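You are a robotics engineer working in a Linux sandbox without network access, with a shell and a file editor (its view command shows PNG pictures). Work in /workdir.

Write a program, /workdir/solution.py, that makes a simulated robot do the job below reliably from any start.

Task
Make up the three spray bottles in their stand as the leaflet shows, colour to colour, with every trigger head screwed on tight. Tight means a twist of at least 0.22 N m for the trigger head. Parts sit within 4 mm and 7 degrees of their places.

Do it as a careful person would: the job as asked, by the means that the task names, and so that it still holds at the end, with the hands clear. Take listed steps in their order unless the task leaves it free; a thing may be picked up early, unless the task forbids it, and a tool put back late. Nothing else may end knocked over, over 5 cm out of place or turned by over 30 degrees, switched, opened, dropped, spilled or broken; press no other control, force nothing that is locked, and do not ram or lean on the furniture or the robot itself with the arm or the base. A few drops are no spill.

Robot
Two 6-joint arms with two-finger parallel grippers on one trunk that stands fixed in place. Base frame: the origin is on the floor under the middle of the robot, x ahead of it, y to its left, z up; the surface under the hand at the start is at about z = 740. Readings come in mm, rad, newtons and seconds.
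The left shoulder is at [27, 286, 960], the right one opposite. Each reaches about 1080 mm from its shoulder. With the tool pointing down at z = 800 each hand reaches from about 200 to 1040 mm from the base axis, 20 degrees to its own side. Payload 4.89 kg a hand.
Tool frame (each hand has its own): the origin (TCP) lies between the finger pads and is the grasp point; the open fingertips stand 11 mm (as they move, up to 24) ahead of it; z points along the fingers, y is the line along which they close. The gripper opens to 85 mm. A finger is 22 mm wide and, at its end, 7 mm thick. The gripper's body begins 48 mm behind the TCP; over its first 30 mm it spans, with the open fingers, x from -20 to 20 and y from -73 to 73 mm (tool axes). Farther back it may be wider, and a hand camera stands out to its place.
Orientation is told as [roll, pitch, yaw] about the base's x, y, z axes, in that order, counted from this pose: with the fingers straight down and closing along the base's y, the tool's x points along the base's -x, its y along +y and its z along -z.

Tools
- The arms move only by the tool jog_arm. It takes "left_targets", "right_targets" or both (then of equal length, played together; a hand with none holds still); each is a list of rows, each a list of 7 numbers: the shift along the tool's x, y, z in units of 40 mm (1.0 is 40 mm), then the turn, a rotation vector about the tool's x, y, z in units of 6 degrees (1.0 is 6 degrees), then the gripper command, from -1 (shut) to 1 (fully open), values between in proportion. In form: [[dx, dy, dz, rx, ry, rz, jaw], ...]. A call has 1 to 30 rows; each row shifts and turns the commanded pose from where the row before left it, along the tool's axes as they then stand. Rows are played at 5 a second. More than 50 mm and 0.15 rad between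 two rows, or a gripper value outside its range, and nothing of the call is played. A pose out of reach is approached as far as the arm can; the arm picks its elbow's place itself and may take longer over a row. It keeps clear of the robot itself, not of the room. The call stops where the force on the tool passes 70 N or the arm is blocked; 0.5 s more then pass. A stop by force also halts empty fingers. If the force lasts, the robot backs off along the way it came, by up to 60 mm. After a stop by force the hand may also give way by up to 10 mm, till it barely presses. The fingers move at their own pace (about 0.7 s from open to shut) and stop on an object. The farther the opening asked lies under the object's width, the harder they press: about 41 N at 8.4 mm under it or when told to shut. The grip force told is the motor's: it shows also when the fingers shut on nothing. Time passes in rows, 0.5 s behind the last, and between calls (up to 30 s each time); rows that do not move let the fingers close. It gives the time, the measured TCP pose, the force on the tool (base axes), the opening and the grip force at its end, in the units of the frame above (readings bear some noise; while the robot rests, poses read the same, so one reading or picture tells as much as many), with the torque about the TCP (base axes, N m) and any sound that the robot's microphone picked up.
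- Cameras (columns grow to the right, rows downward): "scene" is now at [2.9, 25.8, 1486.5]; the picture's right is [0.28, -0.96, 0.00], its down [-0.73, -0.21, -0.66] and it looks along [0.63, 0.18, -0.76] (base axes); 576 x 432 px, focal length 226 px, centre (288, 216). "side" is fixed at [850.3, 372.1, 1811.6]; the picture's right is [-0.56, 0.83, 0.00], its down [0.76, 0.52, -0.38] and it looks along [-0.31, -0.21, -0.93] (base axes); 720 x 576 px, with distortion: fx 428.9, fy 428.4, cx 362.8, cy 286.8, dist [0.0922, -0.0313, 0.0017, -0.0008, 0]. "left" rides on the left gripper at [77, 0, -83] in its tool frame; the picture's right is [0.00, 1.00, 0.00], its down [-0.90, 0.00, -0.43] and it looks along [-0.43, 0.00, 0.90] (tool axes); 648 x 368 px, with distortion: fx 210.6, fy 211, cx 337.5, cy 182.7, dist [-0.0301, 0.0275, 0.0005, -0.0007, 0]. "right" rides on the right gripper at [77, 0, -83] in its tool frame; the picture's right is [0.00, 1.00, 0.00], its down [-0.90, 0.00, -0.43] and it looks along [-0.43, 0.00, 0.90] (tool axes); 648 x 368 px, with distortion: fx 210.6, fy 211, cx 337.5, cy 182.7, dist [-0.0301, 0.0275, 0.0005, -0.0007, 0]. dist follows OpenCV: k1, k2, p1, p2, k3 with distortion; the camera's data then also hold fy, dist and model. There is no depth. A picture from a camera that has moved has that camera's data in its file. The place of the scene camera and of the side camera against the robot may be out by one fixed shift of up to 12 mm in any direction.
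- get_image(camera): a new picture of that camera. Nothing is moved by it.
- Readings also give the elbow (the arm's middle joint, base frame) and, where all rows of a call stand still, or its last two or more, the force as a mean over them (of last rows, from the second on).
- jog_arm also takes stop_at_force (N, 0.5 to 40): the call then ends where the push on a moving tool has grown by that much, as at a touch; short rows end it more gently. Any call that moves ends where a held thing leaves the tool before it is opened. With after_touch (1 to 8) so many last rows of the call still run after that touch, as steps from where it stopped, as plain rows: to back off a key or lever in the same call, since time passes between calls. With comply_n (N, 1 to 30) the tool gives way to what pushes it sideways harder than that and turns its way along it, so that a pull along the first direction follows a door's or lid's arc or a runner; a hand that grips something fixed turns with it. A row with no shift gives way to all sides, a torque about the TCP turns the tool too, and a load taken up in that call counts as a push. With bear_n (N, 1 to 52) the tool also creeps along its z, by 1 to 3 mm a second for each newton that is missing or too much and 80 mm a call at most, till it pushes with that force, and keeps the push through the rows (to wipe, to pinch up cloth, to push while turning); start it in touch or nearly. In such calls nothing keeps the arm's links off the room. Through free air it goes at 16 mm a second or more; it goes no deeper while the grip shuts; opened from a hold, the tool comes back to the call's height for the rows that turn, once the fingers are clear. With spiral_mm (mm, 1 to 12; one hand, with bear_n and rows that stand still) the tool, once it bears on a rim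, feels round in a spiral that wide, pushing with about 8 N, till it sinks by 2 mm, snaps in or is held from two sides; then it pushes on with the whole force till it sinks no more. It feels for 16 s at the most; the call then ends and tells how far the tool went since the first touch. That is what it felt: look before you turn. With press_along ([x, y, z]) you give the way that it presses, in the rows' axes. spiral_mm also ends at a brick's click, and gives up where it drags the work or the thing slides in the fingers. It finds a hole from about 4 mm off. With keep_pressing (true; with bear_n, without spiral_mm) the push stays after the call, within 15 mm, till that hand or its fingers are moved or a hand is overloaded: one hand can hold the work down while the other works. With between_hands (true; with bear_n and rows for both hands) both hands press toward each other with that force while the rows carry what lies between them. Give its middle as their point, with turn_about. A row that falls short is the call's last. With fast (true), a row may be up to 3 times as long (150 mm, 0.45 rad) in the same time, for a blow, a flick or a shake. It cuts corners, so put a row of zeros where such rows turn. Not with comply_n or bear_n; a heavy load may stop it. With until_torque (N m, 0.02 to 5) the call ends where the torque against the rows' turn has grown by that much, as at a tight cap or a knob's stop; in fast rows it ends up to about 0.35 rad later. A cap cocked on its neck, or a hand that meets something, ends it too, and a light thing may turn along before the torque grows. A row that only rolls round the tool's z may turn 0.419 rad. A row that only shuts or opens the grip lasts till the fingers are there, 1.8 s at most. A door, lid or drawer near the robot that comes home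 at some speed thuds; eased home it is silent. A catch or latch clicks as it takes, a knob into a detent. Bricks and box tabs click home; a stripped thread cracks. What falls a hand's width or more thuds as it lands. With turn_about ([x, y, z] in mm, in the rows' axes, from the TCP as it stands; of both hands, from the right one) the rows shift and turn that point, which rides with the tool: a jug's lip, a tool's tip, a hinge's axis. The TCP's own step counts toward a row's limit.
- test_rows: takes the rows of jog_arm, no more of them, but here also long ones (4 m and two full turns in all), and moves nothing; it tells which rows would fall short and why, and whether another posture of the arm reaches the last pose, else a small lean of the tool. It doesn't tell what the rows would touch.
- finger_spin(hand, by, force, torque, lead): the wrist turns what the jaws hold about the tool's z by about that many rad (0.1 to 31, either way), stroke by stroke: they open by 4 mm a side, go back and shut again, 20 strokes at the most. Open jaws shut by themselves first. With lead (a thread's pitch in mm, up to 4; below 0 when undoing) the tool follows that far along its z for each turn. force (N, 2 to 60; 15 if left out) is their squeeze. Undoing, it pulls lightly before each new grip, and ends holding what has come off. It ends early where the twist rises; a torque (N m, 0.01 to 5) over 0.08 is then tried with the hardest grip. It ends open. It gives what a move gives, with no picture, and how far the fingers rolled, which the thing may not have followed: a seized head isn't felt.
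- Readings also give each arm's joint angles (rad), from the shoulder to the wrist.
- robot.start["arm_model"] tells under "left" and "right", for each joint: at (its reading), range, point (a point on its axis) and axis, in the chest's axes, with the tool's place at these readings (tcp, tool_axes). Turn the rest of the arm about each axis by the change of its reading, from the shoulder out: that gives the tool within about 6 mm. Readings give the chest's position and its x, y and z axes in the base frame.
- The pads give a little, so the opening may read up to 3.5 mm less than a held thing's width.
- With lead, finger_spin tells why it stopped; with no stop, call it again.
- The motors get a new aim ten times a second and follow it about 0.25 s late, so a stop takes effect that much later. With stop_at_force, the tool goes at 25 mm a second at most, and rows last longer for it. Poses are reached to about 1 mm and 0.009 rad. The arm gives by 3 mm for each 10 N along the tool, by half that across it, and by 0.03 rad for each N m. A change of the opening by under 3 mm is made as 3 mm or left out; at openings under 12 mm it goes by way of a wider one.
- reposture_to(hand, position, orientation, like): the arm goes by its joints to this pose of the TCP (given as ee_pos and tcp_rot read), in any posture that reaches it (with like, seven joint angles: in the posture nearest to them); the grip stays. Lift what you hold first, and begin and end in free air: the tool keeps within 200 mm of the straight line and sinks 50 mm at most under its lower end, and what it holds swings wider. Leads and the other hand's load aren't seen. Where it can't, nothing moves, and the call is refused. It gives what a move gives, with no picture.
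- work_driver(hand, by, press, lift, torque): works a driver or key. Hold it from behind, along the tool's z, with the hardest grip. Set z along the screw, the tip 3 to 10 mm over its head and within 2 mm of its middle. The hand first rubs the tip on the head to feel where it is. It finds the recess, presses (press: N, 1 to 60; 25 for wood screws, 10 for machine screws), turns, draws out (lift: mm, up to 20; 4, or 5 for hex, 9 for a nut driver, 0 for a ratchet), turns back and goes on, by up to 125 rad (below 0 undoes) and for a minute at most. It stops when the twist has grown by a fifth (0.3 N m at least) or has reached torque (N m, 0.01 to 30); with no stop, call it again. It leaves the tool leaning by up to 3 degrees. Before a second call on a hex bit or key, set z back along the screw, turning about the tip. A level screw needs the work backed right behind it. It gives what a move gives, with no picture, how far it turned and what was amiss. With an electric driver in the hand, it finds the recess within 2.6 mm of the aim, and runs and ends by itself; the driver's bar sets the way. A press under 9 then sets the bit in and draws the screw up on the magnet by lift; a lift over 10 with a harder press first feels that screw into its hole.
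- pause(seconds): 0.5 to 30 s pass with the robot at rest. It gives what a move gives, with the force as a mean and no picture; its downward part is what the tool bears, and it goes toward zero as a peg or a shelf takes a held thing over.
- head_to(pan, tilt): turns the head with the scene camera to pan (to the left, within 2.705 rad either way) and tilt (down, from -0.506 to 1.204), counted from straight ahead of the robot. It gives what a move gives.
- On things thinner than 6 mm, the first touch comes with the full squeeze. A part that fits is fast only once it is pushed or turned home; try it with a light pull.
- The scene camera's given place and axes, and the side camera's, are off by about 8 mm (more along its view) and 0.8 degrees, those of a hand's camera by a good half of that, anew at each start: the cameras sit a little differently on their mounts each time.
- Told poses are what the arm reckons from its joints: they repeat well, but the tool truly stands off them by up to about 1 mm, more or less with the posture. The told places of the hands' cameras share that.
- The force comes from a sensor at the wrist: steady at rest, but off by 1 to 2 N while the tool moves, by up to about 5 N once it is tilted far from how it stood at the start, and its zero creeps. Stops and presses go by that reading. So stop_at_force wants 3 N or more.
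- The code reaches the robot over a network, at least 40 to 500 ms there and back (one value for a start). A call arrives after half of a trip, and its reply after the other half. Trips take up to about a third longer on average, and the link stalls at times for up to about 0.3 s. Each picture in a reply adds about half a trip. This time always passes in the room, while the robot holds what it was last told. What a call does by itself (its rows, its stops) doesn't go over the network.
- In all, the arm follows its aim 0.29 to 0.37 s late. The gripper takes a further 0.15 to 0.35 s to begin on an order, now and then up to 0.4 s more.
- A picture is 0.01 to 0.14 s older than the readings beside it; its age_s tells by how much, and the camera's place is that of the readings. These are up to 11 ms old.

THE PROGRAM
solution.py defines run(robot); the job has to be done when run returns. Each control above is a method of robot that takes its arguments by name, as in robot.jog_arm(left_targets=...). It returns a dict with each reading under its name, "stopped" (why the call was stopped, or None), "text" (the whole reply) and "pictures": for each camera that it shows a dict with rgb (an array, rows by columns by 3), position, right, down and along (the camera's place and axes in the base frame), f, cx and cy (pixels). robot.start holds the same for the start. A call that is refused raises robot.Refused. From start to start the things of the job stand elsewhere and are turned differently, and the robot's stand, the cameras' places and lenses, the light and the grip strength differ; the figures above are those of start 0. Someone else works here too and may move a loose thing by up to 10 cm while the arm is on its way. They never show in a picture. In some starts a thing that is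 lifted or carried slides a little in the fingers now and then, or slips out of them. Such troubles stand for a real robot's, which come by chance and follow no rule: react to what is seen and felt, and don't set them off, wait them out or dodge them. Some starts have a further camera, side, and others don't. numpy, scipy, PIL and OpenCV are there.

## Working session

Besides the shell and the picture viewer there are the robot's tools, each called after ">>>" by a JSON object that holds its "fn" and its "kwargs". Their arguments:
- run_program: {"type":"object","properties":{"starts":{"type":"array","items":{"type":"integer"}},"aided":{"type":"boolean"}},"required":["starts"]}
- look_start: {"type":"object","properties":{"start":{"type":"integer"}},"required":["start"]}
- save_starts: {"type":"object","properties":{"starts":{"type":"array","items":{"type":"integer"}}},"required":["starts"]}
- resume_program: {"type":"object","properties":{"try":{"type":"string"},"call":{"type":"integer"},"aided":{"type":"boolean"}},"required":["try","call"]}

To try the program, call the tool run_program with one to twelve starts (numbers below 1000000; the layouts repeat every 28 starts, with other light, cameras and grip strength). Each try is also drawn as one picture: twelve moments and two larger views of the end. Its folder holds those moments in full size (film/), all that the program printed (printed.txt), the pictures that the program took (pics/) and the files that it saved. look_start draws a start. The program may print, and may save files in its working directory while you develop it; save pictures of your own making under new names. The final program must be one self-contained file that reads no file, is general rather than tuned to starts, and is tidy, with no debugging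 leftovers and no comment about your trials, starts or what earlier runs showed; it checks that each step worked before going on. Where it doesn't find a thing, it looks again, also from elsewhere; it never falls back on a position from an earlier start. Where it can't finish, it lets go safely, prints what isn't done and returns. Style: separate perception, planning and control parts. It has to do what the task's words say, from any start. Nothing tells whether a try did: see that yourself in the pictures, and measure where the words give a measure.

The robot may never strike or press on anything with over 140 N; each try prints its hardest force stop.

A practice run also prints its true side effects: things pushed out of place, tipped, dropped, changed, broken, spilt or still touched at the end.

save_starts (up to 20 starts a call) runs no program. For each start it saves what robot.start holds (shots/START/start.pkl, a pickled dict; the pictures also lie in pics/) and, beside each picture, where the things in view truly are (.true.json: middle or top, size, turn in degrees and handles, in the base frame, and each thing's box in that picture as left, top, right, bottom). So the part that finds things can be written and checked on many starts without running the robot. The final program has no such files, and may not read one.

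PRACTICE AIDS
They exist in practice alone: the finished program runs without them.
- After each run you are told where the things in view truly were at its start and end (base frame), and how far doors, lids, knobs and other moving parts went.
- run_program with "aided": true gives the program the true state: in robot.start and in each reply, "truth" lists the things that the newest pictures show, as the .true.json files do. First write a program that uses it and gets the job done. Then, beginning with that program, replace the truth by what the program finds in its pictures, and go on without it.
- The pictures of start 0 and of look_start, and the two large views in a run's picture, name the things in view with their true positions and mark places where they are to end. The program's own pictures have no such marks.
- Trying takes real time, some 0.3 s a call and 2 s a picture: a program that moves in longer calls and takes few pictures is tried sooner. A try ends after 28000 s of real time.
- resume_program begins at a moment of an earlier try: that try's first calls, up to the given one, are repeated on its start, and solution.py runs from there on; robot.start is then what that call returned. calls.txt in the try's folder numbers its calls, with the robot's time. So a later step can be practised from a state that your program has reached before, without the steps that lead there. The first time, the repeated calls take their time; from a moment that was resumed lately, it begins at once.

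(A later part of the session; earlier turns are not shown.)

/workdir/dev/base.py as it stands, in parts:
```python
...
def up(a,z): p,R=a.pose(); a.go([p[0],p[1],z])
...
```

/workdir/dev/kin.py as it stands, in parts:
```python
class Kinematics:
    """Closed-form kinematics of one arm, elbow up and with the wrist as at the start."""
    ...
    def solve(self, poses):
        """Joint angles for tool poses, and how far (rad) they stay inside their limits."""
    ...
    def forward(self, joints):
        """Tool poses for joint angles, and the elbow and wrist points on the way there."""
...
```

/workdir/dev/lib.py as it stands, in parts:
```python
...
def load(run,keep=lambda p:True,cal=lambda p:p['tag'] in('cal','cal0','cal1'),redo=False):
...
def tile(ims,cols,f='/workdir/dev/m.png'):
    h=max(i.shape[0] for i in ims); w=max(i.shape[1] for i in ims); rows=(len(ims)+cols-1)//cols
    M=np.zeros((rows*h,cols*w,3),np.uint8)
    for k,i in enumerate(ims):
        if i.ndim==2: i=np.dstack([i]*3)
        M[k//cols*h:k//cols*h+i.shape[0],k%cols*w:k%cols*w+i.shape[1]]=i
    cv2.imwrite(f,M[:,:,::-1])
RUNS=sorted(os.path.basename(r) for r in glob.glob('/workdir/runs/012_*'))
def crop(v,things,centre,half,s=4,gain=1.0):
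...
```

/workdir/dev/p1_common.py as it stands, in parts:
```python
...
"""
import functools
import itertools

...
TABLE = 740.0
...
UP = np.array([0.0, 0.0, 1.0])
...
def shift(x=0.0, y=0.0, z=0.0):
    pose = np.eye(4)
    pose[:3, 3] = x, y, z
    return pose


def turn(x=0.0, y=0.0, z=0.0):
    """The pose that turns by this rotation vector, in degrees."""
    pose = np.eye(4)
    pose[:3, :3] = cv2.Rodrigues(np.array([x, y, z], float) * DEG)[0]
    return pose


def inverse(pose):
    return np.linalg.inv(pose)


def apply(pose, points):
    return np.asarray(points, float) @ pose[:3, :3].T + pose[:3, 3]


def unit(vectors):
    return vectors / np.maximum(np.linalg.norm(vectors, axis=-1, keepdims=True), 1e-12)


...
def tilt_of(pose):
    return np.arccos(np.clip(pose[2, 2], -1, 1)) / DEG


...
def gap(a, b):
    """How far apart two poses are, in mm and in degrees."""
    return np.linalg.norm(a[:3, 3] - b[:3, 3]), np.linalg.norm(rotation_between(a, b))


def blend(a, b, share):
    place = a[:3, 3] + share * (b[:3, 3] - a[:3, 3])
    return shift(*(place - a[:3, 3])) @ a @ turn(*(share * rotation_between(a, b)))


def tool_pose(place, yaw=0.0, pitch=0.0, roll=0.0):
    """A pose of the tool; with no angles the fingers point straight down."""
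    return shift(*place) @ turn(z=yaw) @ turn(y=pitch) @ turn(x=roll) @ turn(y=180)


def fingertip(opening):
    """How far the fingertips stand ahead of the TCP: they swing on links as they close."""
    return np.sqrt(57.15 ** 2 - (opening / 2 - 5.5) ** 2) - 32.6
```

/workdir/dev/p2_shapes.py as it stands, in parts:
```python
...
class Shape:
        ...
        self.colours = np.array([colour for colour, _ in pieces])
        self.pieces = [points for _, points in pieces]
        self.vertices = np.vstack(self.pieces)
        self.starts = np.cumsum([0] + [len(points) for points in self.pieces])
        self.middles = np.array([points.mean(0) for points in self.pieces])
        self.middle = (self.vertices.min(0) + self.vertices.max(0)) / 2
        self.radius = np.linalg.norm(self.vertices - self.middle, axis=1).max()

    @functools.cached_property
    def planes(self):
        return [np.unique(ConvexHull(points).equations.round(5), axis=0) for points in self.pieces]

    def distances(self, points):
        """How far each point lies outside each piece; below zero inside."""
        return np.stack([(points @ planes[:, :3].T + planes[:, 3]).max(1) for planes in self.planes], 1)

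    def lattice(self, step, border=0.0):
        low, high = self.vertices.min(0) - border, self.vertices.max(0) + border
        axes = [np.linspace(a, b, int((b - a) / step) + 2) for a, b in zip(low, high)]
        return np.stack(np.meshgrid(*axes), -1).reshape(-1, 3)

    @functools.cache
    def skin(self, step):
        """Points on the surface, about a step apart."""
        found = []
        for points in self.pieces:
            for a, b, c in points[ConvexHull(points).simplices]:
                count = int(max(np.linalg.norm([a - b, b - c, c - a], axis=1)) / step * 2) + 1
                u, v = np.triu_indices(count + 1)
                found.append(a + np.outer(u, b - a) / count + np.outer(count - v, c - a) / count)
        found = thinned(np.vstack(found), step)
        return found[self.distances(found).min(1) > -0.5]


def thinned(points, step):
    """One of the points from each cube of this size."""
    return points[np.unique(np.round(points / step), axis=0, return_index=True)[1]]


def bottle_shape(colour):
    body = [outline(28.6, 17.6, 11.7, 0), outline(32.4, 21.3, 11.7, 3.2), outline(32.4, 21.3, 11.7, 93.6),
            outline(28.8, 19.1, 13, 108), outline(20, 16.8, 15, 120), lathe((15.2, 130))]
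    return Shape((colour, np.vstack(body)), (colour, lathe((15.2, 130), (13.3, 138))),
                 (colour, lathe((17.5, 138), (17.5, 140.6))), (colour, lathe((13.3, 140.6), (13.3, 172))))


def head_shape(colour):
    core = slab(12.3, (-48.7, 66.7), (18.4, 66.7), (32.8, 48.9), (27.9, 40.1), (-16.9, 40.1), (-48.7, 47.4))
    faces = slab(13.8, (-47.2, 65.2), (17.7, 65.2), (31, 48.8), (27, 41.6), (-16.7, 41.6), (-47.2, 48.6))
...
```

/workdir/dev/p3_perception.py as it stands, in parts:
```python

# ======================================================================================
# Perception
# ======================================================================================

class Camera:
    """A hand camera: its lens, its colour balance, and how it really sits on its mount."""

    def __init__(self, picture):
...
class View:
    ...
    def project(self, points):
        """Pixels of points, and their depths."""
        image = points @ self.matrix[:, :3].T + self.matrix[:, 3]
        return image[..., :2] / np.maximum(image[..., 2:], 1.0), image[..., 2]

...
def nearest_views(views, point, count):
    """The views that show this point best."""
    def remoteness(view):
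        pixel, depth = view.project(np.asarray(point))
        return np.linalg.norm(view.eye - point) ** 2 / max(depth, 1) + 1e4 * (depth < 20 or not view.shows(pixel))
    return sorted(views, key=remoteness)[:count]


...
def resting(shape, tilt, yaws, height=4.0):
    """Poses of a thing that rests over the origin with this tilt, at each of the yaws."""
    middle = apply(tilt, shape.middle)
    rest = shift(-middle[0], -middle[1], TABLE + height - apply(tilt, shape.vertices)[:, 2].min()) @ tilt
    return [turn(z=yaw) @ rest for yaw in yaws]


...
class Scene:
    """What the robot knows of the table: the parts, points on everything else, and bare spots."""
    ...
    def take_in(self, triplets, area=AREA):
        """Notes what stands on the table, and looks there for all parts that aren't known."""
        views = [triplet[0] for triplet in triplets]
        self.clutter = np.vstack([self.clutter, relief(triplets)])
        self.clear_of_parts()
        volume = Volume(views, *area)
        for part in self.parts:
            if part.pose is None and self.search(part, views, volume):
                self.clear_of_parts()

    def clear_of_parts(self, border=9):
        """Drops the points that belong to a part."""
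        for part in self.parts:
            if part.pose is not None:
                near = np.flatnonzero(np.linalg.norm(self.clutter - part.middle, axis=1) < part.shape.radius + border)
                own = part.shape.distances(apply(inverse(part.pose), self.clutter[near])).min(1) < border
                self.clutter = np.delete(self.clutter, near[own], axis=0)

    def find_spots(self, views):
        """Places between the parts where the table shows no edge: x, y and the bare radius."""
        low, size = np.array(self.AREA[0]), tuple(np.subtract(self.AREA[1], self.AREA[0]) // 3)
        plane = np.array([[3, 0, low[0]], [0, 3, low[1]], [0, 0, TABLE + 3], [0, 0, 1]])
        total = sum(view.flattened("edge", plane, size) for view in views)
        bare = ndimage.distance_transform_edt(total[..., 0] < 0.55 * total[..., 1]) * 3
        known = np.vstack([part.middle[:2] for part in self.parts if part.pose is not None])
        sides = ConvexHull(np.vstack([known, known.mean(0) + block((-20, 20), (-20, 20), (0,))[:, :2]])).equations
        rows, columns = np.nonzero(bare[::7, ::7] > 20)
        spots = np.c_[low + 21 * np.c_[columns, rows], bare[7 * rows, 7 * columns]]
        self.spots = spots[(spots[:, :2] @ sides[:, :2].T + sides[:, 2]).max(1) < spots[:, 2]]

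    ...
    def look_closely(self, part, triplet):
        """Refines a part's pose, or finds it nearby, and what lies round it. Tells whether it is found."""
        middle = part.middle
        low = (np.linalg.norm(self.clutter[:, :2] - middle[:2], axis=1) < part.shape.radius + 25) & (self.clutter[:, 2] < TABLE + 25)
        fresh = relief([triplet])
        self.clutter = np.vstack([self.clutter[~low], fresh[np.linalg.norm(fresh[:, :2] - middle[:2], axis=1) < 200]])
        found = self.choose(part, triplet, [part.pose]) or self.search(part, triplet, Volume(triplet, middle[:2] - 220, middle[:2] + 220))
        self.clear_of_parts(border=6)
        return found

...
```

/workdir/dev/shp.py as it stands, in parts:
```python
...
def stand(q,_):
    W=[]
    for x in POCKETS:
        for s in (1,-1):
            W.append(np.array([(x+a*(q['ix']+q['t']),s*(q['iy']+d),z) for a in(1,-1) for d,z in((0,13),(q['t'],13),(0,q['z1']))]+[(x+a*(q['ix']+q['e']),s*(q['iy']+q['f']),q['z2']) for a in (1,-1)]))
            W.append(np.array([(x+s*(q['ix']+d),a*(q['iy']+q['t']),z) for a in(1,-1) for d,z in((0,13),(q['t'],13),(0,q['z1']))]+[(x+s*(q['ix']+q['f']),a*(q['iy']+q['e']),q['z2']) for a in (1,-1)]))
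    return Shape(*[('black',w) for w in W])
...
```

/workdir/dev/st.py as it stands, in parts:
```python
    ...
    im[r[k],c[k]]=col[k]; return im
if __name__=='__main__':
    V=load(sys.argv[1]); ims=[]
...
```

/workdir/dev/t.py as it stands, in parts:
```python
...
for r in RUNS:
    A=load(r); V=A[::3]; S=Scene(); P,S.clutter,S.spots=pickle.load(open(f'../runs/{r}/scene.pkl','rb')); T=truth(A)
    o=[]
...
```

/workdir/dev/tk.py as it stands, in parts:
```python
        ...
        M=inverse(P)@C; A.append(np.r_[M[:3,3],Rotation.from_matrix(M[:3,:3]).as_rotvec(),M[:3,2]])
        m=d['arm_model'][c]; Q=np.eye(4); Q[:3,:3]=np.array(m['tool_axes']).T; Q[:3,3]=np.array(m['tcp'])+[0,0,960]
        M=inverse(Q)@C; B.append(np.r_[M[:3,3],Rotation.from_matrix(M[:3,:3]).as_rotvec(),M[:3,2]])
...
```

```bash
cd /workdir/dev; python - <<'E'
kin=open('kin.py').read().rstrip()+"\n"
head='''

# ======================================================================================
# Planning
# ======================================================================================

'''
body='''

@functools.cache
def hand_spheres(opening):
    """Spheres that cover the hand, in the tool's frame: x, y, z, radius, and the room that each should have."""
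    half, tip = opening / 2, fingertip(opening)
    finger = [(x, half + 3.5, tip - back, 3.7, 7) for x in (-7.5, 0, 7.5) for back in (3.6, 12, 24)]
    finger += [(x, half + 8.5, tip - back, 5.5, 7) for x in (-2.5, 2.5) for back in (9, 19, 30)]
    finger += [(-9, half + 10, tip - 45, 11, 10), (9, half + 10, tip - 45, 11, 10), (0, half + 22, tip - 48, 13, 10),
               (0, half / 2 + 40, tip / 2 - 66, 16, 12), (0, 54, -86, 19, 15), (0, 12, -90, 30, 15)]
    body = [(0, 0, z, 44, 20) for z in (-120, -155, -190, -225)]
    body += [(84, 0, -97, 30, 20), (50, 0, -110, 22, 20), (-45, 0, -100, 26, 20)]
    return np.vstack([finger, np.array(finger) * (1, -1, 1, 1, 1), body])


def load_spheres(shape, grasp):
    """Points on a held part, in the tool's frame, as spheres without a radius."""
    points = apply(inverse(grasp), shape.skin(12))
    return np.c_[points, np.zeros(len(points)), np.full(len(points), 12)]


def segment_distances(points, start, end):
    run = end - start
    share = np.clip(((points - start) * run).sum(-1, keepdims=True) / (run ** 2).sum(-1, keepdims=True), 0, 1)
    return np.linalg.norm(points - start - share * run, axis=-1)


class Grip:
    """A way to pinch a part across its z axis, with the tool's poses in the part's frame that do it.

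    The pads' lowest corner is at the given height. The tool leans from the axis toward each azimuth.
    """

    def __init__(self, height, width, opening, squeeze, azimuths, leans, cost=0.0, deepest=-9):
        self.width, self.opening, self.squeeze = width, opening, squeeze
        poses = []
        for azimuth, lean in itertools.product(azimuths, leans):
            side = -1 if lean < 0 else 1
            corner = max(np.interp(abs(lean), (0, 15, 30, 45, 60, 90), (11, 5, 3, 0, -3, -9)), deepest)
            poses.append(turn(z=azimuth) @ shift(side * corner, 0, height) @ turn(y=180 + lean)
                         @ shift(side * 11, 0, -fingertip(width)))
        self.poses = np.array(poses)
        self.leans = np.abs(np.tile(leans, len(azimuths)))
        self.costs = cost + self.leans / 30


ALL_ROUND = range(0, 360, 15)
STEEP = (0, 15, -15, 30, -30)
FLAT = (45, -45, 60, -60, 75, -75)
GRIPS = {
    "bottle": [Grip(142.5, 24.7, 48, 12, ALL_ROUND, STEEP + FLAT),
               Grip(142.5, 24.7, 36, 12, ALL_ROUND, STEEP + FLAT, cost=2),
               *[Grip(height, width, width + 19, width - 6, azimuths, (60, -60, 75, -75, 90, -90), cost=5)
                 for height in (35, 75) for width, azimuths in ((43, (0, 180)), (65, (90, 270)))]],
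    "collar": [Grip(-2.8, 42, 56, 33, ALL_ROUND, STEEP + (60,)),
               Grip(-2.8, 42, 49, 33, ALL_ROUND, STEEP + (60,), cost=2)],
    "tube": [Grip(163.8, 10, 20, 4, ALL_ROUND, STEEP),
             Grip(163, 10, 20, 4, ALL_ROUND, FLAT[:4], cost=3, deepest=1)],
    "head": [Grip(34.5, 28, 50, 14, (90, 270), STEEP),
             Grip(34.5, 28, 39, 14, (90, 270), STEEP, cost=2),
             Grip(2.5, 34, 46, 24, (-15, 0, 15, 165, 180, 195), (60, -60, 70, -70, 80, -80)),
             Grip(2.5, 34, 41, 24, (-15, 0, 15, 165, 180, 195), (60, -60, 70, -70, 80, -80), cost=2)]}
SEATING_LEAN = {"bottle": 30, "collar": 30, "tube": 60, "head": 0}
LIFTS = {"bottle": 35, "collar": 30, "tube": 55, "head": 40}
HOVERS = {"bottle": 47, "collar": 44, "tube": 172, "head": 40, "table": 28}
STAND_OFF = 80
TRIPLET = np.array([shift(), shift(0, 35, 0), shift(30, 17, 14)])


@dataclasses.dataclass
class Move:
    """How an arm takes a part and where it puts it: on its seat, or on the table if the seat is None."""
    arm: object
    part: Part
    grip: Grip
    grasp: np.ndarray
    lift: np.ndarray
    target: np.ndarray
    seat: Part
    cost: float

    @property
    def hover(self):
        return HOVERS[self.part.kind if self.seat else "table"]


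class Space:
    """The free space over the table. Whatever isn't a part is taken to be solid down to the table."""

    def __init__(self, scene):
        self.scene, self.clutter, self.columns = scene, None, None

    def obstacles(self, without):
        scene = self.scene
        if scene.clutter is not self.clutter:
            self.clutter = scene.clutter
            tops = self.clutter[np.argsort(-self.clutter[:, 2])]
            tops = tops[np.unique(np.round(tops[:, :2] / 3), axis=0, return_index=True)[1]]
            columns = np.vstack([tops[tops[:, 2] - depth > TABLE] - depth * UP for depth in range(0, 300, 7)])
            self.columns = cKDTree(scene.apart(columns, 6), balanced_tree=False)
        skins = [apply(part.pose, part.shape.skin(4)) for part in scene.parts if part is not without and part.pose is not None]
        return [self.columns, cKDTree(np.vstack(skins), balanced_tree=False)]

    @staticmethod
    def distances(obstacles, points, farthest):
        return np.minimum.reduce([tree.query(points, distance_upper_bound=farthest)[0] for tree in obstacles])

    def room(self, obstacles, kinematics, joints, spheres):
        """For each posture and each sphere of hand, load and wrist: its room (mm), and what it should have."""
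        poses, links = kinematics.forward(joints)
        elbow, first, second, third = np.moveaxis(links, 1, 0)
        wrist = np.stack([third, second, first, (first + second) / 2, 0.8 * first + 0.2 * elbow, 0.6 * first + 0.4 * elbow], 1)
        centres = np.concatenate([np.einsum("nij,kj->nki", poses[:, :3, :3], spheres[:, :3]) + poses[:, None, :3, 3], wrist], 1)
        radii, wanted = np.r_[spheres[:, 3], 65, 65, 65, 55, 55, 55], np.r_[spheres[:, 4], [25] * 6]
        room = np.empty(centres.shape[:2])
        for small, farthest in (radii < 20, 52), (radii >= 20, 100):
            room[:, small] = self.distances(obstacles, centres[:, small], farthest) - radii[small]
        over_table = centres[..., 2] - TABLE - radii
        room = np.minimum(room, np.where(radii > 15, over_table, 5 * (over_table - 1)))
        aside = second - first
        own = np.flatnonzero(radii[:len(spheres) + 2] > 15)
        for start, end, radius, which in ((kinematics.base + aside, elbow + aside, 58, own), (elbow, first, 44, own[:-6]),
                                          (elbow, first, 44, own[-5:-2]),
                                          (kinematics.base, kinematics.base + aside, 66, own),
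                                          (kinematics.base, kinematics.base * (1, 1, 0), 85, own),
                                          (UP, 1500 * UP, 110, own)):
            reach = segment_distances(centres[:, which], start[..., None, :], end[..., None, :])
            room[:, which] = np.minimum(room[:, which], reach - radius - np.minimum(radii[which], 50))
        return np.minimum(room, 30), wanted


class Planner:
    """Chooses grasps, places, viewpoints and routes that keep clear of what the scene holds."""

    def __init__(self, scene, arms):
        self.scene, self.arms, self.space = scene, arms, Space(scene)
        self.shunned = []

    def shun(self, pose):
        """Makes poses like one that didn't work out dearer."""
        self.shunned.append(pose)

    def price(self, obstacles, arm, stations, spheres):
        """What it costs to pass each list of tool poses: nothing with room to spare, infinity if it can't be done."""
        joints, slack = arm.kinematics.solve(stations)
        slack = np.where(np.ptp(joints[..., 5], axis=1) < 2, slack.min(1), -1)
        costs = np.full(len(stations), np.inf)
        low = stations[..., 2, 3] - 200 * stations[..., 2, 2] < TABLE + 45
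        able = np.flatnonzero((slack > 0) & ~low.any(1))
        if len(able):
            room, wanted = self.space.room(obstacles, arm.kinematics, joints[able].reshape(-1, 6), spheres)
            room = room.reshape(len(able), stations.shape[1], -1).min(1)
            crowding = (np.maximum(1 - room / wanted, 0) ** 2).sum(1) + 8 * np.maximum(1 - room.min(1) / 2, 0) ** 2
            costs[able] = np.where(room.min(1) > -2, crowding + 3 * np.maximum(1 - slack[able] / 0.3, 0) ** 2, np.inf)
        for pose in self.shunned:
            near = np.linalg.norm(stations[..., :3, 3] - pose[:3, 3], axis=-1) < 25
            costs += 6 * (near & ((stations[..., :3, :3] * pose[:3, :3]).sum((-1, -2)) > 2.85)).any(1)
        return costs

    def price_handling(self, obstacles, arm, grip, tools, rises):
        """The cost of the open hand's way to each of these tool poses, and of the shut hand's way up."""
        ways = np.array([shift(z=-back) for back in (0, 10, 25, 50, STAND_OFF)])
        costs = self.price(obstacles, arm, tools[:, None] @ ways, hand_spheres(grip.opening))
        able = np.isfinite(costs)
        steps = np.vstack([np.linspace(a, b, 3) for a, b in zip([np.zeros(3), *rises], rises)])
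        raised = np.array([shift(*step) for step in steps]) @ tools[able, None]
        costs[able] += self.price(obstacles, arm, raised, hand_spheres(grip.width)) / 2
        return costs

    def way_out(self, obstacles, part, pose):
        """The shifts that bring a part clear: straight up, or first along its axis from under something."""
        rise, along = LIFTS[part.kind] * UP, pose[:3, 2] * (1, 1, 0)
        ways = [[rise]] + [[6 * UP, 6 * UP + far * along, rise + far * along] for far in (-50, 50, -100, 100)]
        skin = apply(pose, part.shape.skin(6))
        skin = skin[skin[:, 2] > pose[2, 3] + 45] if part.kind == "tube" and tilt_of(pose) < 20 else skin

        def crowding(way):
            steps = np.vstack([np.linspace(a, b, 5)[1:] for a, b in zip([np.zeros(3), *way], way)])
            return (self.space.distances(obstacles, skin + steps[:, None], 4) < 3).sum() + 25 * len(way)

        return np.array(min(ways, key=crowding))

    def moves(self, part, pose, targets, seat):
        """Ways to bring a part from this pose to each of the targets, the cheapest first."""
        obstacles = self.space.obstacles(part)
        lift, hover = self.way_out(obstacles, part, pose), HOVERS[part.kind if seat else "table"]
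        best = {}
        for arm, grip in itertools.product(self.arms, GRIPS[part.kind]):
            usable = np.flatnonzero(grip.leans <= (SEATING_LEAN[part.kind] if seat else 90))
            if not len(usable):
                continue
            picks = grip.costs[usable] + self.price_handling(obstacles, arm, grip, pose @ grip.poses[usable], lift)
            order = np.argsort(picks)
            pairs = [(index, target) for index in order[np.isfinite(picks[order])] for target in range(len(targets))]
            if not pairs or picks.min() > 3 + min((move.cost for move in best.values()), default=np.inf):
                continue
            index, target = np.array(pairs).T
            tools = targets[target] @ grip.poses[usable[index]]
            joints, slack = arm.kinematics.solve(tools)
            travel = np.abs(joints - arm.kinematics.solve(pose @ grip.poses[usable[index]])[0]).sum(1) / 8
            hopeful = np.where((slack > 0) & (tools[:, 2, 2] < 0.05), picks[index] + travel, np.inf)
            tried = np.argsort(hopeful)[:min(np.isfinite(hopeful).sum(), 600)]
            if len(tried):
                costs = hopeful[tried] + self.price_handling(obstacles, arm, grip, tools[tried], [hover * UP])
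                for cost, k in zip(costs, tried):
                    place = tuple(apply(targets[target[k]], part.shape.middle).round(-1))
                    if cost < (best[place].cost if place in best else np.inf):
                        best[place] = Move(arm, part, grip, grip.poses[usable[index[k]]], lift, targets[target[k]], seat, cost)
        return sorted(best.values(), key=lambda move: move.cost)

    def places(self, part, pose, tilt):
        """Poses on bare spots of the table in which a part has room, with this tilt."""
        rests = np.array(resting(part.shape, tilt, range(0, 360, 20), height=0))
        obstacles = self.space.obstacles(part)
        spots = self.scene.spots[self.scene.spots[:, 2] > (42 if part.kind == "bottle" else 32)]
        room = self.space.distances(obstacles, np.c_[spots[:, :2], np.full(len(spots), TABLE + 40)], 130)
        merit = np.minimum(room, 130) + np.minimum(spots[:, 2], 60) - np.linalg.norm(spots[:, :2] - pose[:2, 3], axis=1) / 6
        chosen = []
        for spot in spots[np.argsort(-merit), :2]:
            if len(chosen) < 14 and all(np.linalg.norm(spot - other) > 60 for other in chosen):
                chosen.append(spot)
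        poses = np.array([shift(*spot) @ rest for spot in chosen for rest in rests]).reshape(-1, 4, 4)
        skin = part.shape.skin(12)
        return poses[[self.space.distances(obstacles, apply(place, skin), 15).min() > 14 for place in poses]]

    def next_move(self, part, pose, seat, targets, stops=2):
        """The first move on a part's way to its seat. A part that lies is first stood up, or pulled into the open."""
        upright = tilt_of(pose) < 30
        options = self.moves(part, pose, targets, seat)[:1] if upright or part.kind == "tube" else []
        attitude = shift(*-pose[:3, 3]) @ pose
        for left, tilt in enumerate([turn(), attitude][:min(stops, 1 if upright else 2)]):
            if part.kind != "tube" and not any(option.cost < 12 for option in options):
                for move in self.moves(part, pose, self.places(part, pose, tilt), None)[:6]:
                    onward = self.next_move(part, move.target, seat, targets, left)
                    if onward:
                        options.append(dataclasses.replace(move, cost=move.cost + onward.cost + 2))
                        break
        return min(options, key=lambda move: move.cost, default=None)

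    def viewpoint(self, point, distance, arms, subject=None, toward=UP):
        """An arm and three tool poses from which its camera has a free sight of a point."""
        sight = np.array([-0.30, 0, 0.954])
        poses = np.array([tool_pose(point, yaw, pitch, roll) @ shift(*-((77, 0, -83) + sight * distance * scale))
                          for yaw in range(0, 360, 30) for pitch in (-30, -15, 0, 15, 30) for roll in (-25, 0, 25)
                          for scale in (1, 1.4)])
        lines = np.einsum("nij,j->ni", poses[:, :3, :3], -sight)
        rays = point + lines[:, None] * np.arange(40, distance, 12)[:, None]
        hidden = np.maximum(1 - self.space.distances(self.space.obstacles(subject), rays, 25).min(1) / 25, 0)
        costs = 10 * hidden ** 2 + 8 * (1 - lines @ unit(toward)) + np.tile((0, 3), len(poses) // 2)
        obstacles, options = self.space.obstacles(None), []
        for arm in arms:
            travel = np.abs(arm.kinematics.solve(poses)[0] - arm.kinematics.solve(arm.pose)[0]).sum(1) / 6
            spheres = hand_spheres(85) + (0, 0, 0, 0, 20)
            total = costs + travel + self.price(obstacles, arm, poses[:, None] @ TRIPLET, spheres)
            options.append((total.min(), arm, poses[total.argmin()] @ TRIPLET))
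        cost, arm, triplet = min(options, key=lambda option: option[0])
        return (arm, triplet) if np.isfinite(cost) else None

    def peek(self, move, hover):
        """A tool pose near the hovering one from which the camera sees past the held part."""
        poses = np.array([shift(z=rise) @ hover @ shift(x, y) for x, y in ((-30, 50), (-30, -50), (0, 40), (0, -40), (0, 0))
                          for rise in (25, 0)])
        spheres = np.vstack([hand_spheres(move.grip.width), load_spheres(move.part.shape, move.grasp)])
        costs = self.price(self.space.obstacles(move.part), move.arm, poses[:, None], spheres)
        return poses[np.argmin(costs + np.arange(len(poses)) // 4)]

    def route(self, arm, start, goal, spheres, carried=None):
        """Tool poses that lead up, over and down to a goal, with the joints turning evenly; None if there is no room."""
        obstacles, kinematics = self.space.obstacles(carried), arm.kinematics
        lowest = min(start[2, 3], goal[2, 3])
        best = np.inf, None
        for height in lowest + np.array([0, 40, 80, 120, 170, 220, 280, 340, 400]):
            keys = [kinematics.solve(start)[0], self.raised(kinematics, start, height),
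                    self.raised(kinematics, goal, height), kinematics.solve(goal)[0]]
            joints = np.vstack([np.linspace(a, b, int((np.abs(b - a) / (1, 1, 1, 2, 2, 4)).max() / 0.012) + 2)
                                for a, b in zip(keys, keys[1:])])
            poses = kinematics.forward(joints)[0]
            room = self.space.room(obstacles, kinematics, joints, spheres)[0]
            way = np.r_[0, np.cumsum(np.linalg.norm(np.diff(poses[:, :3, 3], axis=0), axis=1))][:, None]
            wanted = np.minimum(np.minimum(room[0] + 0.2 * way, room[-1] + 0.2 * (way[-1] - way)), 29)
            lack = (wanted - room).max()
            if lack < best[0] - 1 and (room > np.minimum(wanted, 8) - 3).all():
                best = lack, poses
            if best[0] < 3:
                break
        return None if best[1] is None else self.in_rows(best[1])

    @staticmethod
    def raised(kinematics, pose, height):
        """The joint angles that hold the tool at this height over a pose, drawn in if that is out of reach."""
        inward, rise = unit((kinematics.base - pose[:3, 3]) * (1, 1, 0)), max(height - pose[2, 3], 0)
        poses = np.array([shift(*(share * rise * UP + pull * inward)) @ pose
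                          for share in (1, 0.5) for pull in range(0, 2 * int(rise) + 1, 20)] + [pose])
        joints, slack = kinematics.solve(poses)
        alike = np.abs(joints - joints[-1]).max(1) < 2
        return joints[np.argmax(np.r_[(slack > 0)[:-1], True] & alike)]

    @staticmethod
    def in_rows(poses):
        """Fewer poses along the same path, about one row's length apart."""
        steps = [max(np.divide(gap(a, b), (40, 7))) for a, b in zip(poses, poses[1:])]
        lengths = np.r_[0, np.cumsum(steps)]
        stations = np.interp(np.linspace(0, lengths[-1], int(lengths[-1]) + 2)[1:], lengths, np.arange(len(poses)))
        return [blend(poses[int(k)], poses[min(int(k) + 1, len(poses) - 1)], k % 1) for k in stations]
'''
open('p4_planning.py','w').write(head+kin+body)
s=open('p1_common.py').read().replace("import functools\n","import dataclasses\nimport functools\n"); open('p1_common.py','w').write(s)
s=open('p3_perception.py').read()
old=s[s.index("    def clear_of_parts(self, border=9):"):s.index("    def find_spots(self, views):")]
new='''    def apart(self, points, border):
        """The points that don't belong to a part."""
        for part in self.parts:
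            if part.pose is not None:
                near = np.flatnonzero(np.linalg.norm(points - part.middle, axis=1) < part.shape.radius + border)
                own = part.shape.distances(apply(inverse(part.pose), points[near])).min(1) < border
                points = np.delete(points, near[own], axis=0)
        return points

'''
s=s.replace(old,new).replace("self.clear_of_parts()","self.clutter = self.apart(self.clutter, 9)").replace("self.clear_of_parts(border=6)","self.clutter = self.apart(self.clutter, 6)")
open('p3_perception.py','w').write(s)
E
cat > pl.py <<'E'
from lib import *
class A:
    def __init__(s,side,st):
        s.side=side; s.kinematics=Kinematics(st['arm_model'][side],np.array(st['chest position'])); s.pose=tool_pose((380,760 if side=='left' else -700,1150))
def setup(r):
    st=pickle.load(open(f'../shots/{r[9:]}/start.pkl','rb')); S=Scene(); P,S.clutter,S.spots=pickle.load(open(f'../runs/{r}/scene.pkl','rb'))
    for p,q in zip(S.parts,P): p.pose=q
    return S,Planner(S,[A(s,st) for s in ('left','right')])
def md(m):
    if m is None: return 'NONE'
    k=GRIPS[m.part.kind].index(m.grip)
    return '%s g%d L%d c%.1f%s%s'%(m.arm.side[0],k,180-tilt_of(m.grasp),m.cost,' ->%s'%m.target[:2,3].round().astype(int) if not m.seat else '',' SLIDE' if len(m.lift)>1 else '')
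if __name__=='__main__':
  for r in RUNS[int(sys.argv[1])::2]:
    S,P=setup(r); print('==',r); t0=time.time()
    def do(part,seat,targets):
        o=[]; t=time.time()
        for k in range(4):
            m=P.next_move(part,part.pose,seat,np.array(targets)); o.append(md(m))
            if m is None: break
            a=m.arm; vp=P.viewpoint((part.pose@m.grasp)[:3,3],200,[a],part)
            if vp is None: o.append('NOVIEW')
            else:
                r1=P.route(a,a.pose,vp[1][0],hand_spheres(85)); r2=P.route(a,vp[1][2],part.pose@m.grasp@shift(z=-80),hand_spheres(m.grip.opening))
                hv=shift(z=m.hover)@m.target@m.grasp; pk=P.peek(m,hv)
                r3=P.route(a,shift(*m.lift[-1])@part.pose@m.grasp,pk,np.vstack([hand_spheres(m.grip.width),load_spheres(part.shape,m.grasp)]),part)
                o.append('/'.join('NOROUTE' if x is None else str(len(x)) for x in (r1,r2,r3))); a.pose=m.target@m.grasp@shift(z=-80)
            part.pose=m.target
            if m.seat: break
        part.pose=targets[0]; part.seat=seat; print(' ',part.name,' '.join(o),'%.0fs'%(time.time()-t),end=';')
    B=list(S.bottles.values())
    for b,x in zip(B,POCKETS): do(b,S.stand,[S.stand.pose@shift(x,0,13)@turn(z=a) for a in (0,180)])
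    for b,c in zip(B,S.collars): do(c,b,[b.pose@shift(z=146)@turn(z=a) for a in range(0,360,30)])
    for b,c in zip(B[::-1],sorted(S.tubes,key=lambda t:t.pose[0,3])[::-1]): do(c,b,[b.pose@shift(z=13.3)@turn(z=a) for a in range(0,360,30)])
    for b,c in zip(B,S.heads.values()): do(c,b,[b.pose@shift(z=159.7)@turn(z=13)])
    print()
E
export OMP_NUM_THREADS=1; (timeout 550 python pl.py 0 > o0.txt 2>&1 & timeout 550 python pl.py 1 > o1.txt 2>&1; wait); cat o0.txt o1.txt
```

```text
== 012_start11
  red bottle l g0 L0 c0.6 10/11/NOROUTE 3s;  blue bottle l g0 L0 c0.1 7/30/7 3s;  green bottle l g4 L60 c43.8 ->[402  49] 14/38/NOROUTE l g0 L0 c0.1 16/31/17 9s;  collar l g0 L15 c0.9 8/14/15 3s;  collar r g0 L0 c0.5 34/20/12 2s;  collar l g0 L15 c1.9 12/15/8 2s;  tube r g0 L15 c0.9 11/12/22 1s;  tube r g0 L0 c0.6 16/26/20 1s;  tube l g0 L0 c0.5 14/14/10 1s;  red head NONE 0s;  blue head NONE 0s;  green head NONE 0s;
== 012_start19
  red bottle l g0 L0 c0.4 13/3/14 1s;  blue bottle l g0 L0 c0.2 12/8/NOROUTE 1s;  green bottle l g0 L0 c0.2 5/4/12 1s;  collar l g0 L0 c0.2 9/24/13 2s;  collar r g0 L0 c0.3 34/3/9 1s;  collar l g0 L0 c0.2 6/26/12 3s;  tube r g0 L15 c0.8 9/5/15 0s;  tube r g0 L0 c0.6 12/14/24 1s;  tube l g0 L0 c0.5 12/22/10 1s;  red head NONE 0s;  blue head r g2 L80 c15.1 ->[ 476 -116] 16/17/15 r g2 L59 c5.2 ->[408 -32] 2/25/23 l g0 L0 c0.2 7/23/10 8s;  green head r g0 L0 c0.6 22/13/28 1s;
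== 012_start25
  red bottle l g0 L0 c0.2 11/7/NOROUTE 2s;  blue bottle l g5 L75 c10.4 ->[717 385] 21/9/NOROUTE l g0 L0 c0.2 15/5/11 5s;  green bottle l g0 L0 c0.3 4/9/15 2s;  collar l g0 L0 c0.3 11/9/21 1s;  collar l g0 L0 c0.2 14/4/16 2s;  collar l g0 L0 c0.5 12/35/10 1s;  tube l g0 L0 c0.7 12/22/18 1s;  tube l g0 L0 c0.5 20/18/16 1s;  tube l g0 L0 c0.4 12/5/13 1s;  red head NONE 0s;  blue head NONE 0s;  green head l g0 L0 c1.0 8/17/18 1s;
== 012_start4
  red bottle l g0 L0 c0.5 12/9/NOROUTE 1s;  blue bottle l g0 L0 c0.3 10/5/NOROUTE 1s;  green bottle l g0 L30 c3.7 ->[738 406] 20/13/30 l g0 L0 c0.2 7/11/20 3s;  collar l g0 L15 c1.7 14/11/20 1s;  collar l g0 L0 c0.2 27/19/12 3s;  collar l g0 L0 c0.2 7/5/11 2s;  tube r g0 L0 c0.5 14/14/18 1s;  tube r g0 L0 c0.6 12/3/21 1s;  tube l g0 L0 c0.5 11/31/13 1s;  red head NONE 0s;  blue head NONE 0s;  green head r g0 L0 c1.0 11/18/17 0s;
== 012_start8
  red bottle l g0 L0 c0.3 8/11/27 2s;  blue bottle l g3 L75 c23.2 ->[275 250] 18/3/NOROUTE l g0 L45 c4.5 ->[696 532] 4/5/24 l g0 L0 c0.2 9/20/19 14s;  green bottle l g0 L0 c0.7 8/19/16 1s;  collar l g0 L0 c0.2 11/9/21 1s;  collar r g0 L0 c0.2 34/5/20 2s;  collar l g0 L0 c0.1 7/19/9 3s;  tube l g0 L0 c0.6 12/3/14 1s;  tube l g0 L0 c0.5 11/22/11 1s;  tube l g0 L0 c0.4 11/5/10 1s;  red head r g2 L80 c11.9 ->[409 250] 12/14/14 l g2 L59 c5.4 ->[326 246] 11/13/24 r g0 L0 c0.3 15/5/7 22s;  blue head NONE 0s;  green head NONE 0s;
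== 012_start12
  red bottle l g0 L0 c0.4 8/3/13 2s;  blue bottle l g0 L60 c5.2 ->[612 280] 16/6/NOROUTE l g0 L0 c0.3 14/18/15 7s;  green bottle l g0 L0 c0.3 10/16/19 1s;  collar l g0 L30 c2.3 14/4/20 1s;  collar r g0 L0 c0.1 32/13/8 3s;  collar r g0 L15 c1.1 10/33/12 1s;  tube l g0 L0 c0.7 7/26/17 1s;  tube l g0 L0 c0.6 12/22/16 1s;  tube l g0 L0 c0.5 12/5/11 1s;  red head l g0 L0 c1.3 6/9/19 0s;  blue head NONE 0s;  green head NONE 0s;
== 012_start22
  red bottle l g0 L0 c0.3 12/5/14 2s;  blue bottle l g0 L0 c0.3 13/22/12 1s;  green bottle l g1 L75 c8.9 ->[696 196] 11/29/NOROUTE l g0 L0 c0.2 18/9/9 6s;  collar l g0 L0 c0.2 6/37/13 3s;  collar l g0 L0 c0.2 13/7/12 1s;  collar l g0 L0 c0.3 10/18/13 3s;  tube r g0 L15 c0.8 16/29/13 1s;  tube r g0 L0 c0.6 14/14/22 1s;  tube r g0 L0 c0.6 12/3/19 1s;  red head NONE 0s;  blue head NONE 0s;  green head r g0 L0 c0.8 8/18/28 0s;
== 012_start27
  red bottle l g0 L0 c0.4 8/4/12 2s;  blue bottle NONE 0s;  green bottle l g0 L30 c4.2 ->[654 -56] 20/15/NOROUTE l g0 L0 c0.4 16/3/18 6s;  collar r g0 L15 c1.5 43/3/15 1s;  collar r g0 L0 c0.1 7/25/7 3s;  collar l g0 L0 c0.2 9/11/11 3s;  tube l g0 L0 c0.7 14/22/16 1s;  tube l g0 L0 c0.6 18/14/14 1s;  tube l g0 L0 c0.5 13/5/11 1s;  red head r g3 L80 c50.4 ->[346  62] 12/5/11 r g2 L59 c5.8 ->[646 -48] 7/35/51 r g0 L0 c0.4 9/5/28 15s;  blue head NONE 0s;  green head l g0 L0 c1.7 8/24/21 0s;
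== 012_start5
  red bottle l g0 L0 c0.4 8/18/NOROUTE 2s;  blue bottle l g0 L0 c0.1 11/18/29 1s;  green bottle l g0 L0 c0.3 5/8/NOROUTE 2s;  collar l g0 L30 c2.2 11/4/19 1s;  collar l g0 L30 c1.4 20/8/19 1s;  collar r g0 L15 c2.6 37/12/16 1s;  tube l g0 L0 c0.7 11/9/19 1s;  tube l g0 L0 c0.6 13/22/13 1s;  tube l g0 L0 c0.5 13/5/11 1s;  red head r g3 L80 c14.9 ->[309 106] 19/12/20 l g2 L59 c5.9 ->[270 193] 7/18/29 r g0 L0 c0.7 4/16/33 20s;  blue head NONE 0s;  green head r g0 L15 c3.1 ->[302  56] 9/34/5 l g0 L0 c0.6 9/25/24 3s;
== 012_start9
  red bottle l g0 L0 c1.1 12/13/NOROUTE 1s;  blue bottle l g0 L0 c0.3 17/35/22 1s;  green bottle l g3 L75 c14.2 ->[444 280] 13/5/NOROUTE l g0 L0 c0.3 18/13/10 7s;  collar r g0 L0 c0.1 29/19/9 3s;  collar l g0 L0 c0.1 6/18/13 1s;  collar l g0 L0 c0.2 8/17/12 3s;  tube l g0 L15 c0.8 14/24/14 1s;  tube l g0 L0 c0.6 20/18/14 1s;  tube l g0 L0 c0.4 18/14/10 1s;  red head l g0 L0 c0.3 15/6/NOROUTE 1s;  blue head r g2 L70 c51.6 ->[530  57] 13/12/24 l g2 L59 c5.2 ->[539 646] 15/11/35 l g0 L0 c0.3 8/11/15 8s;  green head l g0 L0 c0.5 10/10/28 0s;
```

```bash
cd /workdir/dev; cat > t.py <<'E'
from pl import *
def why(P,part,grip,arm):
    obs=P.space.obstacles(part); sp=hand_spheres(grip.opening); out=[]
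    for g,L in zip(grip.poses,grip.leans):
        T=part.pose@g
        if T[2,2]>-.7: continue
        j,sl=arm.kinematics.solve(T[None]); room,w=P.space.room(obs,arm.kinematics,j,sp); k=room[0].argmin()
        c=apply(T,sp[min(k,len(sp)-1),:3]); d=[t.query(c)[0] for t in obs]
        out.append((room[0,k],'L%d sl%.2f room %.1f sph%d r%.0f z%.1f d%.1f %.1f'%(L,sl[0],room[0,k],k,sp[min(k,len(sp)-1),3],c[2]-740,*d)))
    for o in sorted(out)[::-1][:3]: print('   ',o[1])
for r in ['012_start11','012_start4','012_start22']:
    S,P=setup(r)
    for h in S.heads.values():
        if tilt_of(h.pose)>30:
            print(r,h.name,h.pose[:3,3].round(1),h.pose[2,:3]); why(P,h,GRIPS['head'][2],P.arms[1])
E
python t.py
```

```text
012_start11 red head [ 352.6 -300.1  766.8] [ 0.98  0.01 -0.2 ]
    L80 sl0.00 room -2.4 sph12 r6 z16.6 d3.1 65.7
    L70 sl-0.06 room -3.6 sph34 r6 z39.4 d1.9 88.8
    L70 sl-0.06 room -3.6 sph10 r6 z39.4 d1.9 88.8
012_start11 blue head [388.9 135.6 760.5] [ 0.99  0.   -0.1 ]
    L70 sl1.03 room -0.6 sph0 r4 z18.8 d3.1 97.0
    L70 sl-0.02 room -0.6 sph27 r4 z18.8 d3.1 97.0
    L80 sl-0.05 room -0.7 sph27 r4 z20.1 d3.0 96.8
012_start11 green head [ 425.1 -240.7  767.4] [ 1.   -0.03 -0.08]
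    L80 sl0.59 room -1.9 sph24 r4 z21.9 d1.8 34.2
    L80 sl-0.06 room -1.9 sph3 r4 z21.9 d1.8 34.2
    L80 sl0.12 room -2.4 sph29 r4 z33.9 d1.3 83.4
012_start4 red head [ 764.9 -339.   759. ] [ 0.99 -0.11 -0.04]
    L80 sl1.04 room -3.9 sph33 r6 z22.7 d1.6 109.9
    L80 sl0.63 room -3.9 sph9 r6 z22.7 d1.6 109.9
    L80 sl0.58 room -4.0 sph9 r6 z14.5 d1.5 110.1
012_start4 blue head [ 414.4 -145.8  771.1] [ 0.96 -0.01 -0.27]
    L70 sl0.16 room -2.1 sph30 r6 z18.1 d3.4 140.5
    L70 sl0.26 room -2.1 sph12 r6 z18.1 d3.4 140.5
    L60 sl0.05 room -2.2 sph9 r6 z25.8 d3.3 118.5
012_start22 red head [ 785.2 -162.8  759.5] [0.99 0.1  0.01]
    L60 sl0.75 room -3.3 sph13 r6 z26.9 d2.2 145.7
    L60 sl0.75 room -3.3 sph31 r6 z26.9 d2.2 145.7
    L70 sl0.98 room -3.4 sph30 r6 z26.6 d2.1 149.4
012_start22 blue head [ 422.6 -152.8  763.8] [ 1.   -0.02 -0.04]
    L80 sl0.31 room -0.3 sph1 r4 z33.4 d3.4 117.0
    L80 sl0.31 room -0.3 sph28 r4 z33.4 d3.4 117.0
    L70 sl0.34 room -1.3 sph7 r4 z37.2 d2.4 109.6
```

```bash
cd /workdir/dev; cat > t.py <<'E'
from pl import *
ims=[]
for r in ['012_start11','012_start4','012_start22','012_start27']:
    S,P=setup(r); A=load(r)
    for h in list(S.heads.values())[:2]:
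        v=nearest_views(A[::3],h.middle,1)[0]; half=int(95*210/v.project(h.middle)[1]); s=200/half; im=crop(v,[],h.middle,half,s)
        o=np.round(v.project(h.middle)[0]-half); C=S.clutter[np.linalg.norm(S.clutter-h.middle,axis=1)<100]
        col=cv2.applyColorMap((np.clip((C[:,2]-740)/60,0,1)*255).astype(np.uint8)[:,None],cv2.COLORMAP_TURBO)[:,0,::-1]
        for q,c in zip((v.project(C)[0]-o+.5)*s,col): cv2.circle(im,tuple(q.astype(int)),2,tuple(int(x) for x in c),-1)
        ims.append(im)
tile(ims,4)
E
python t.py
```

```text
(no output)
```

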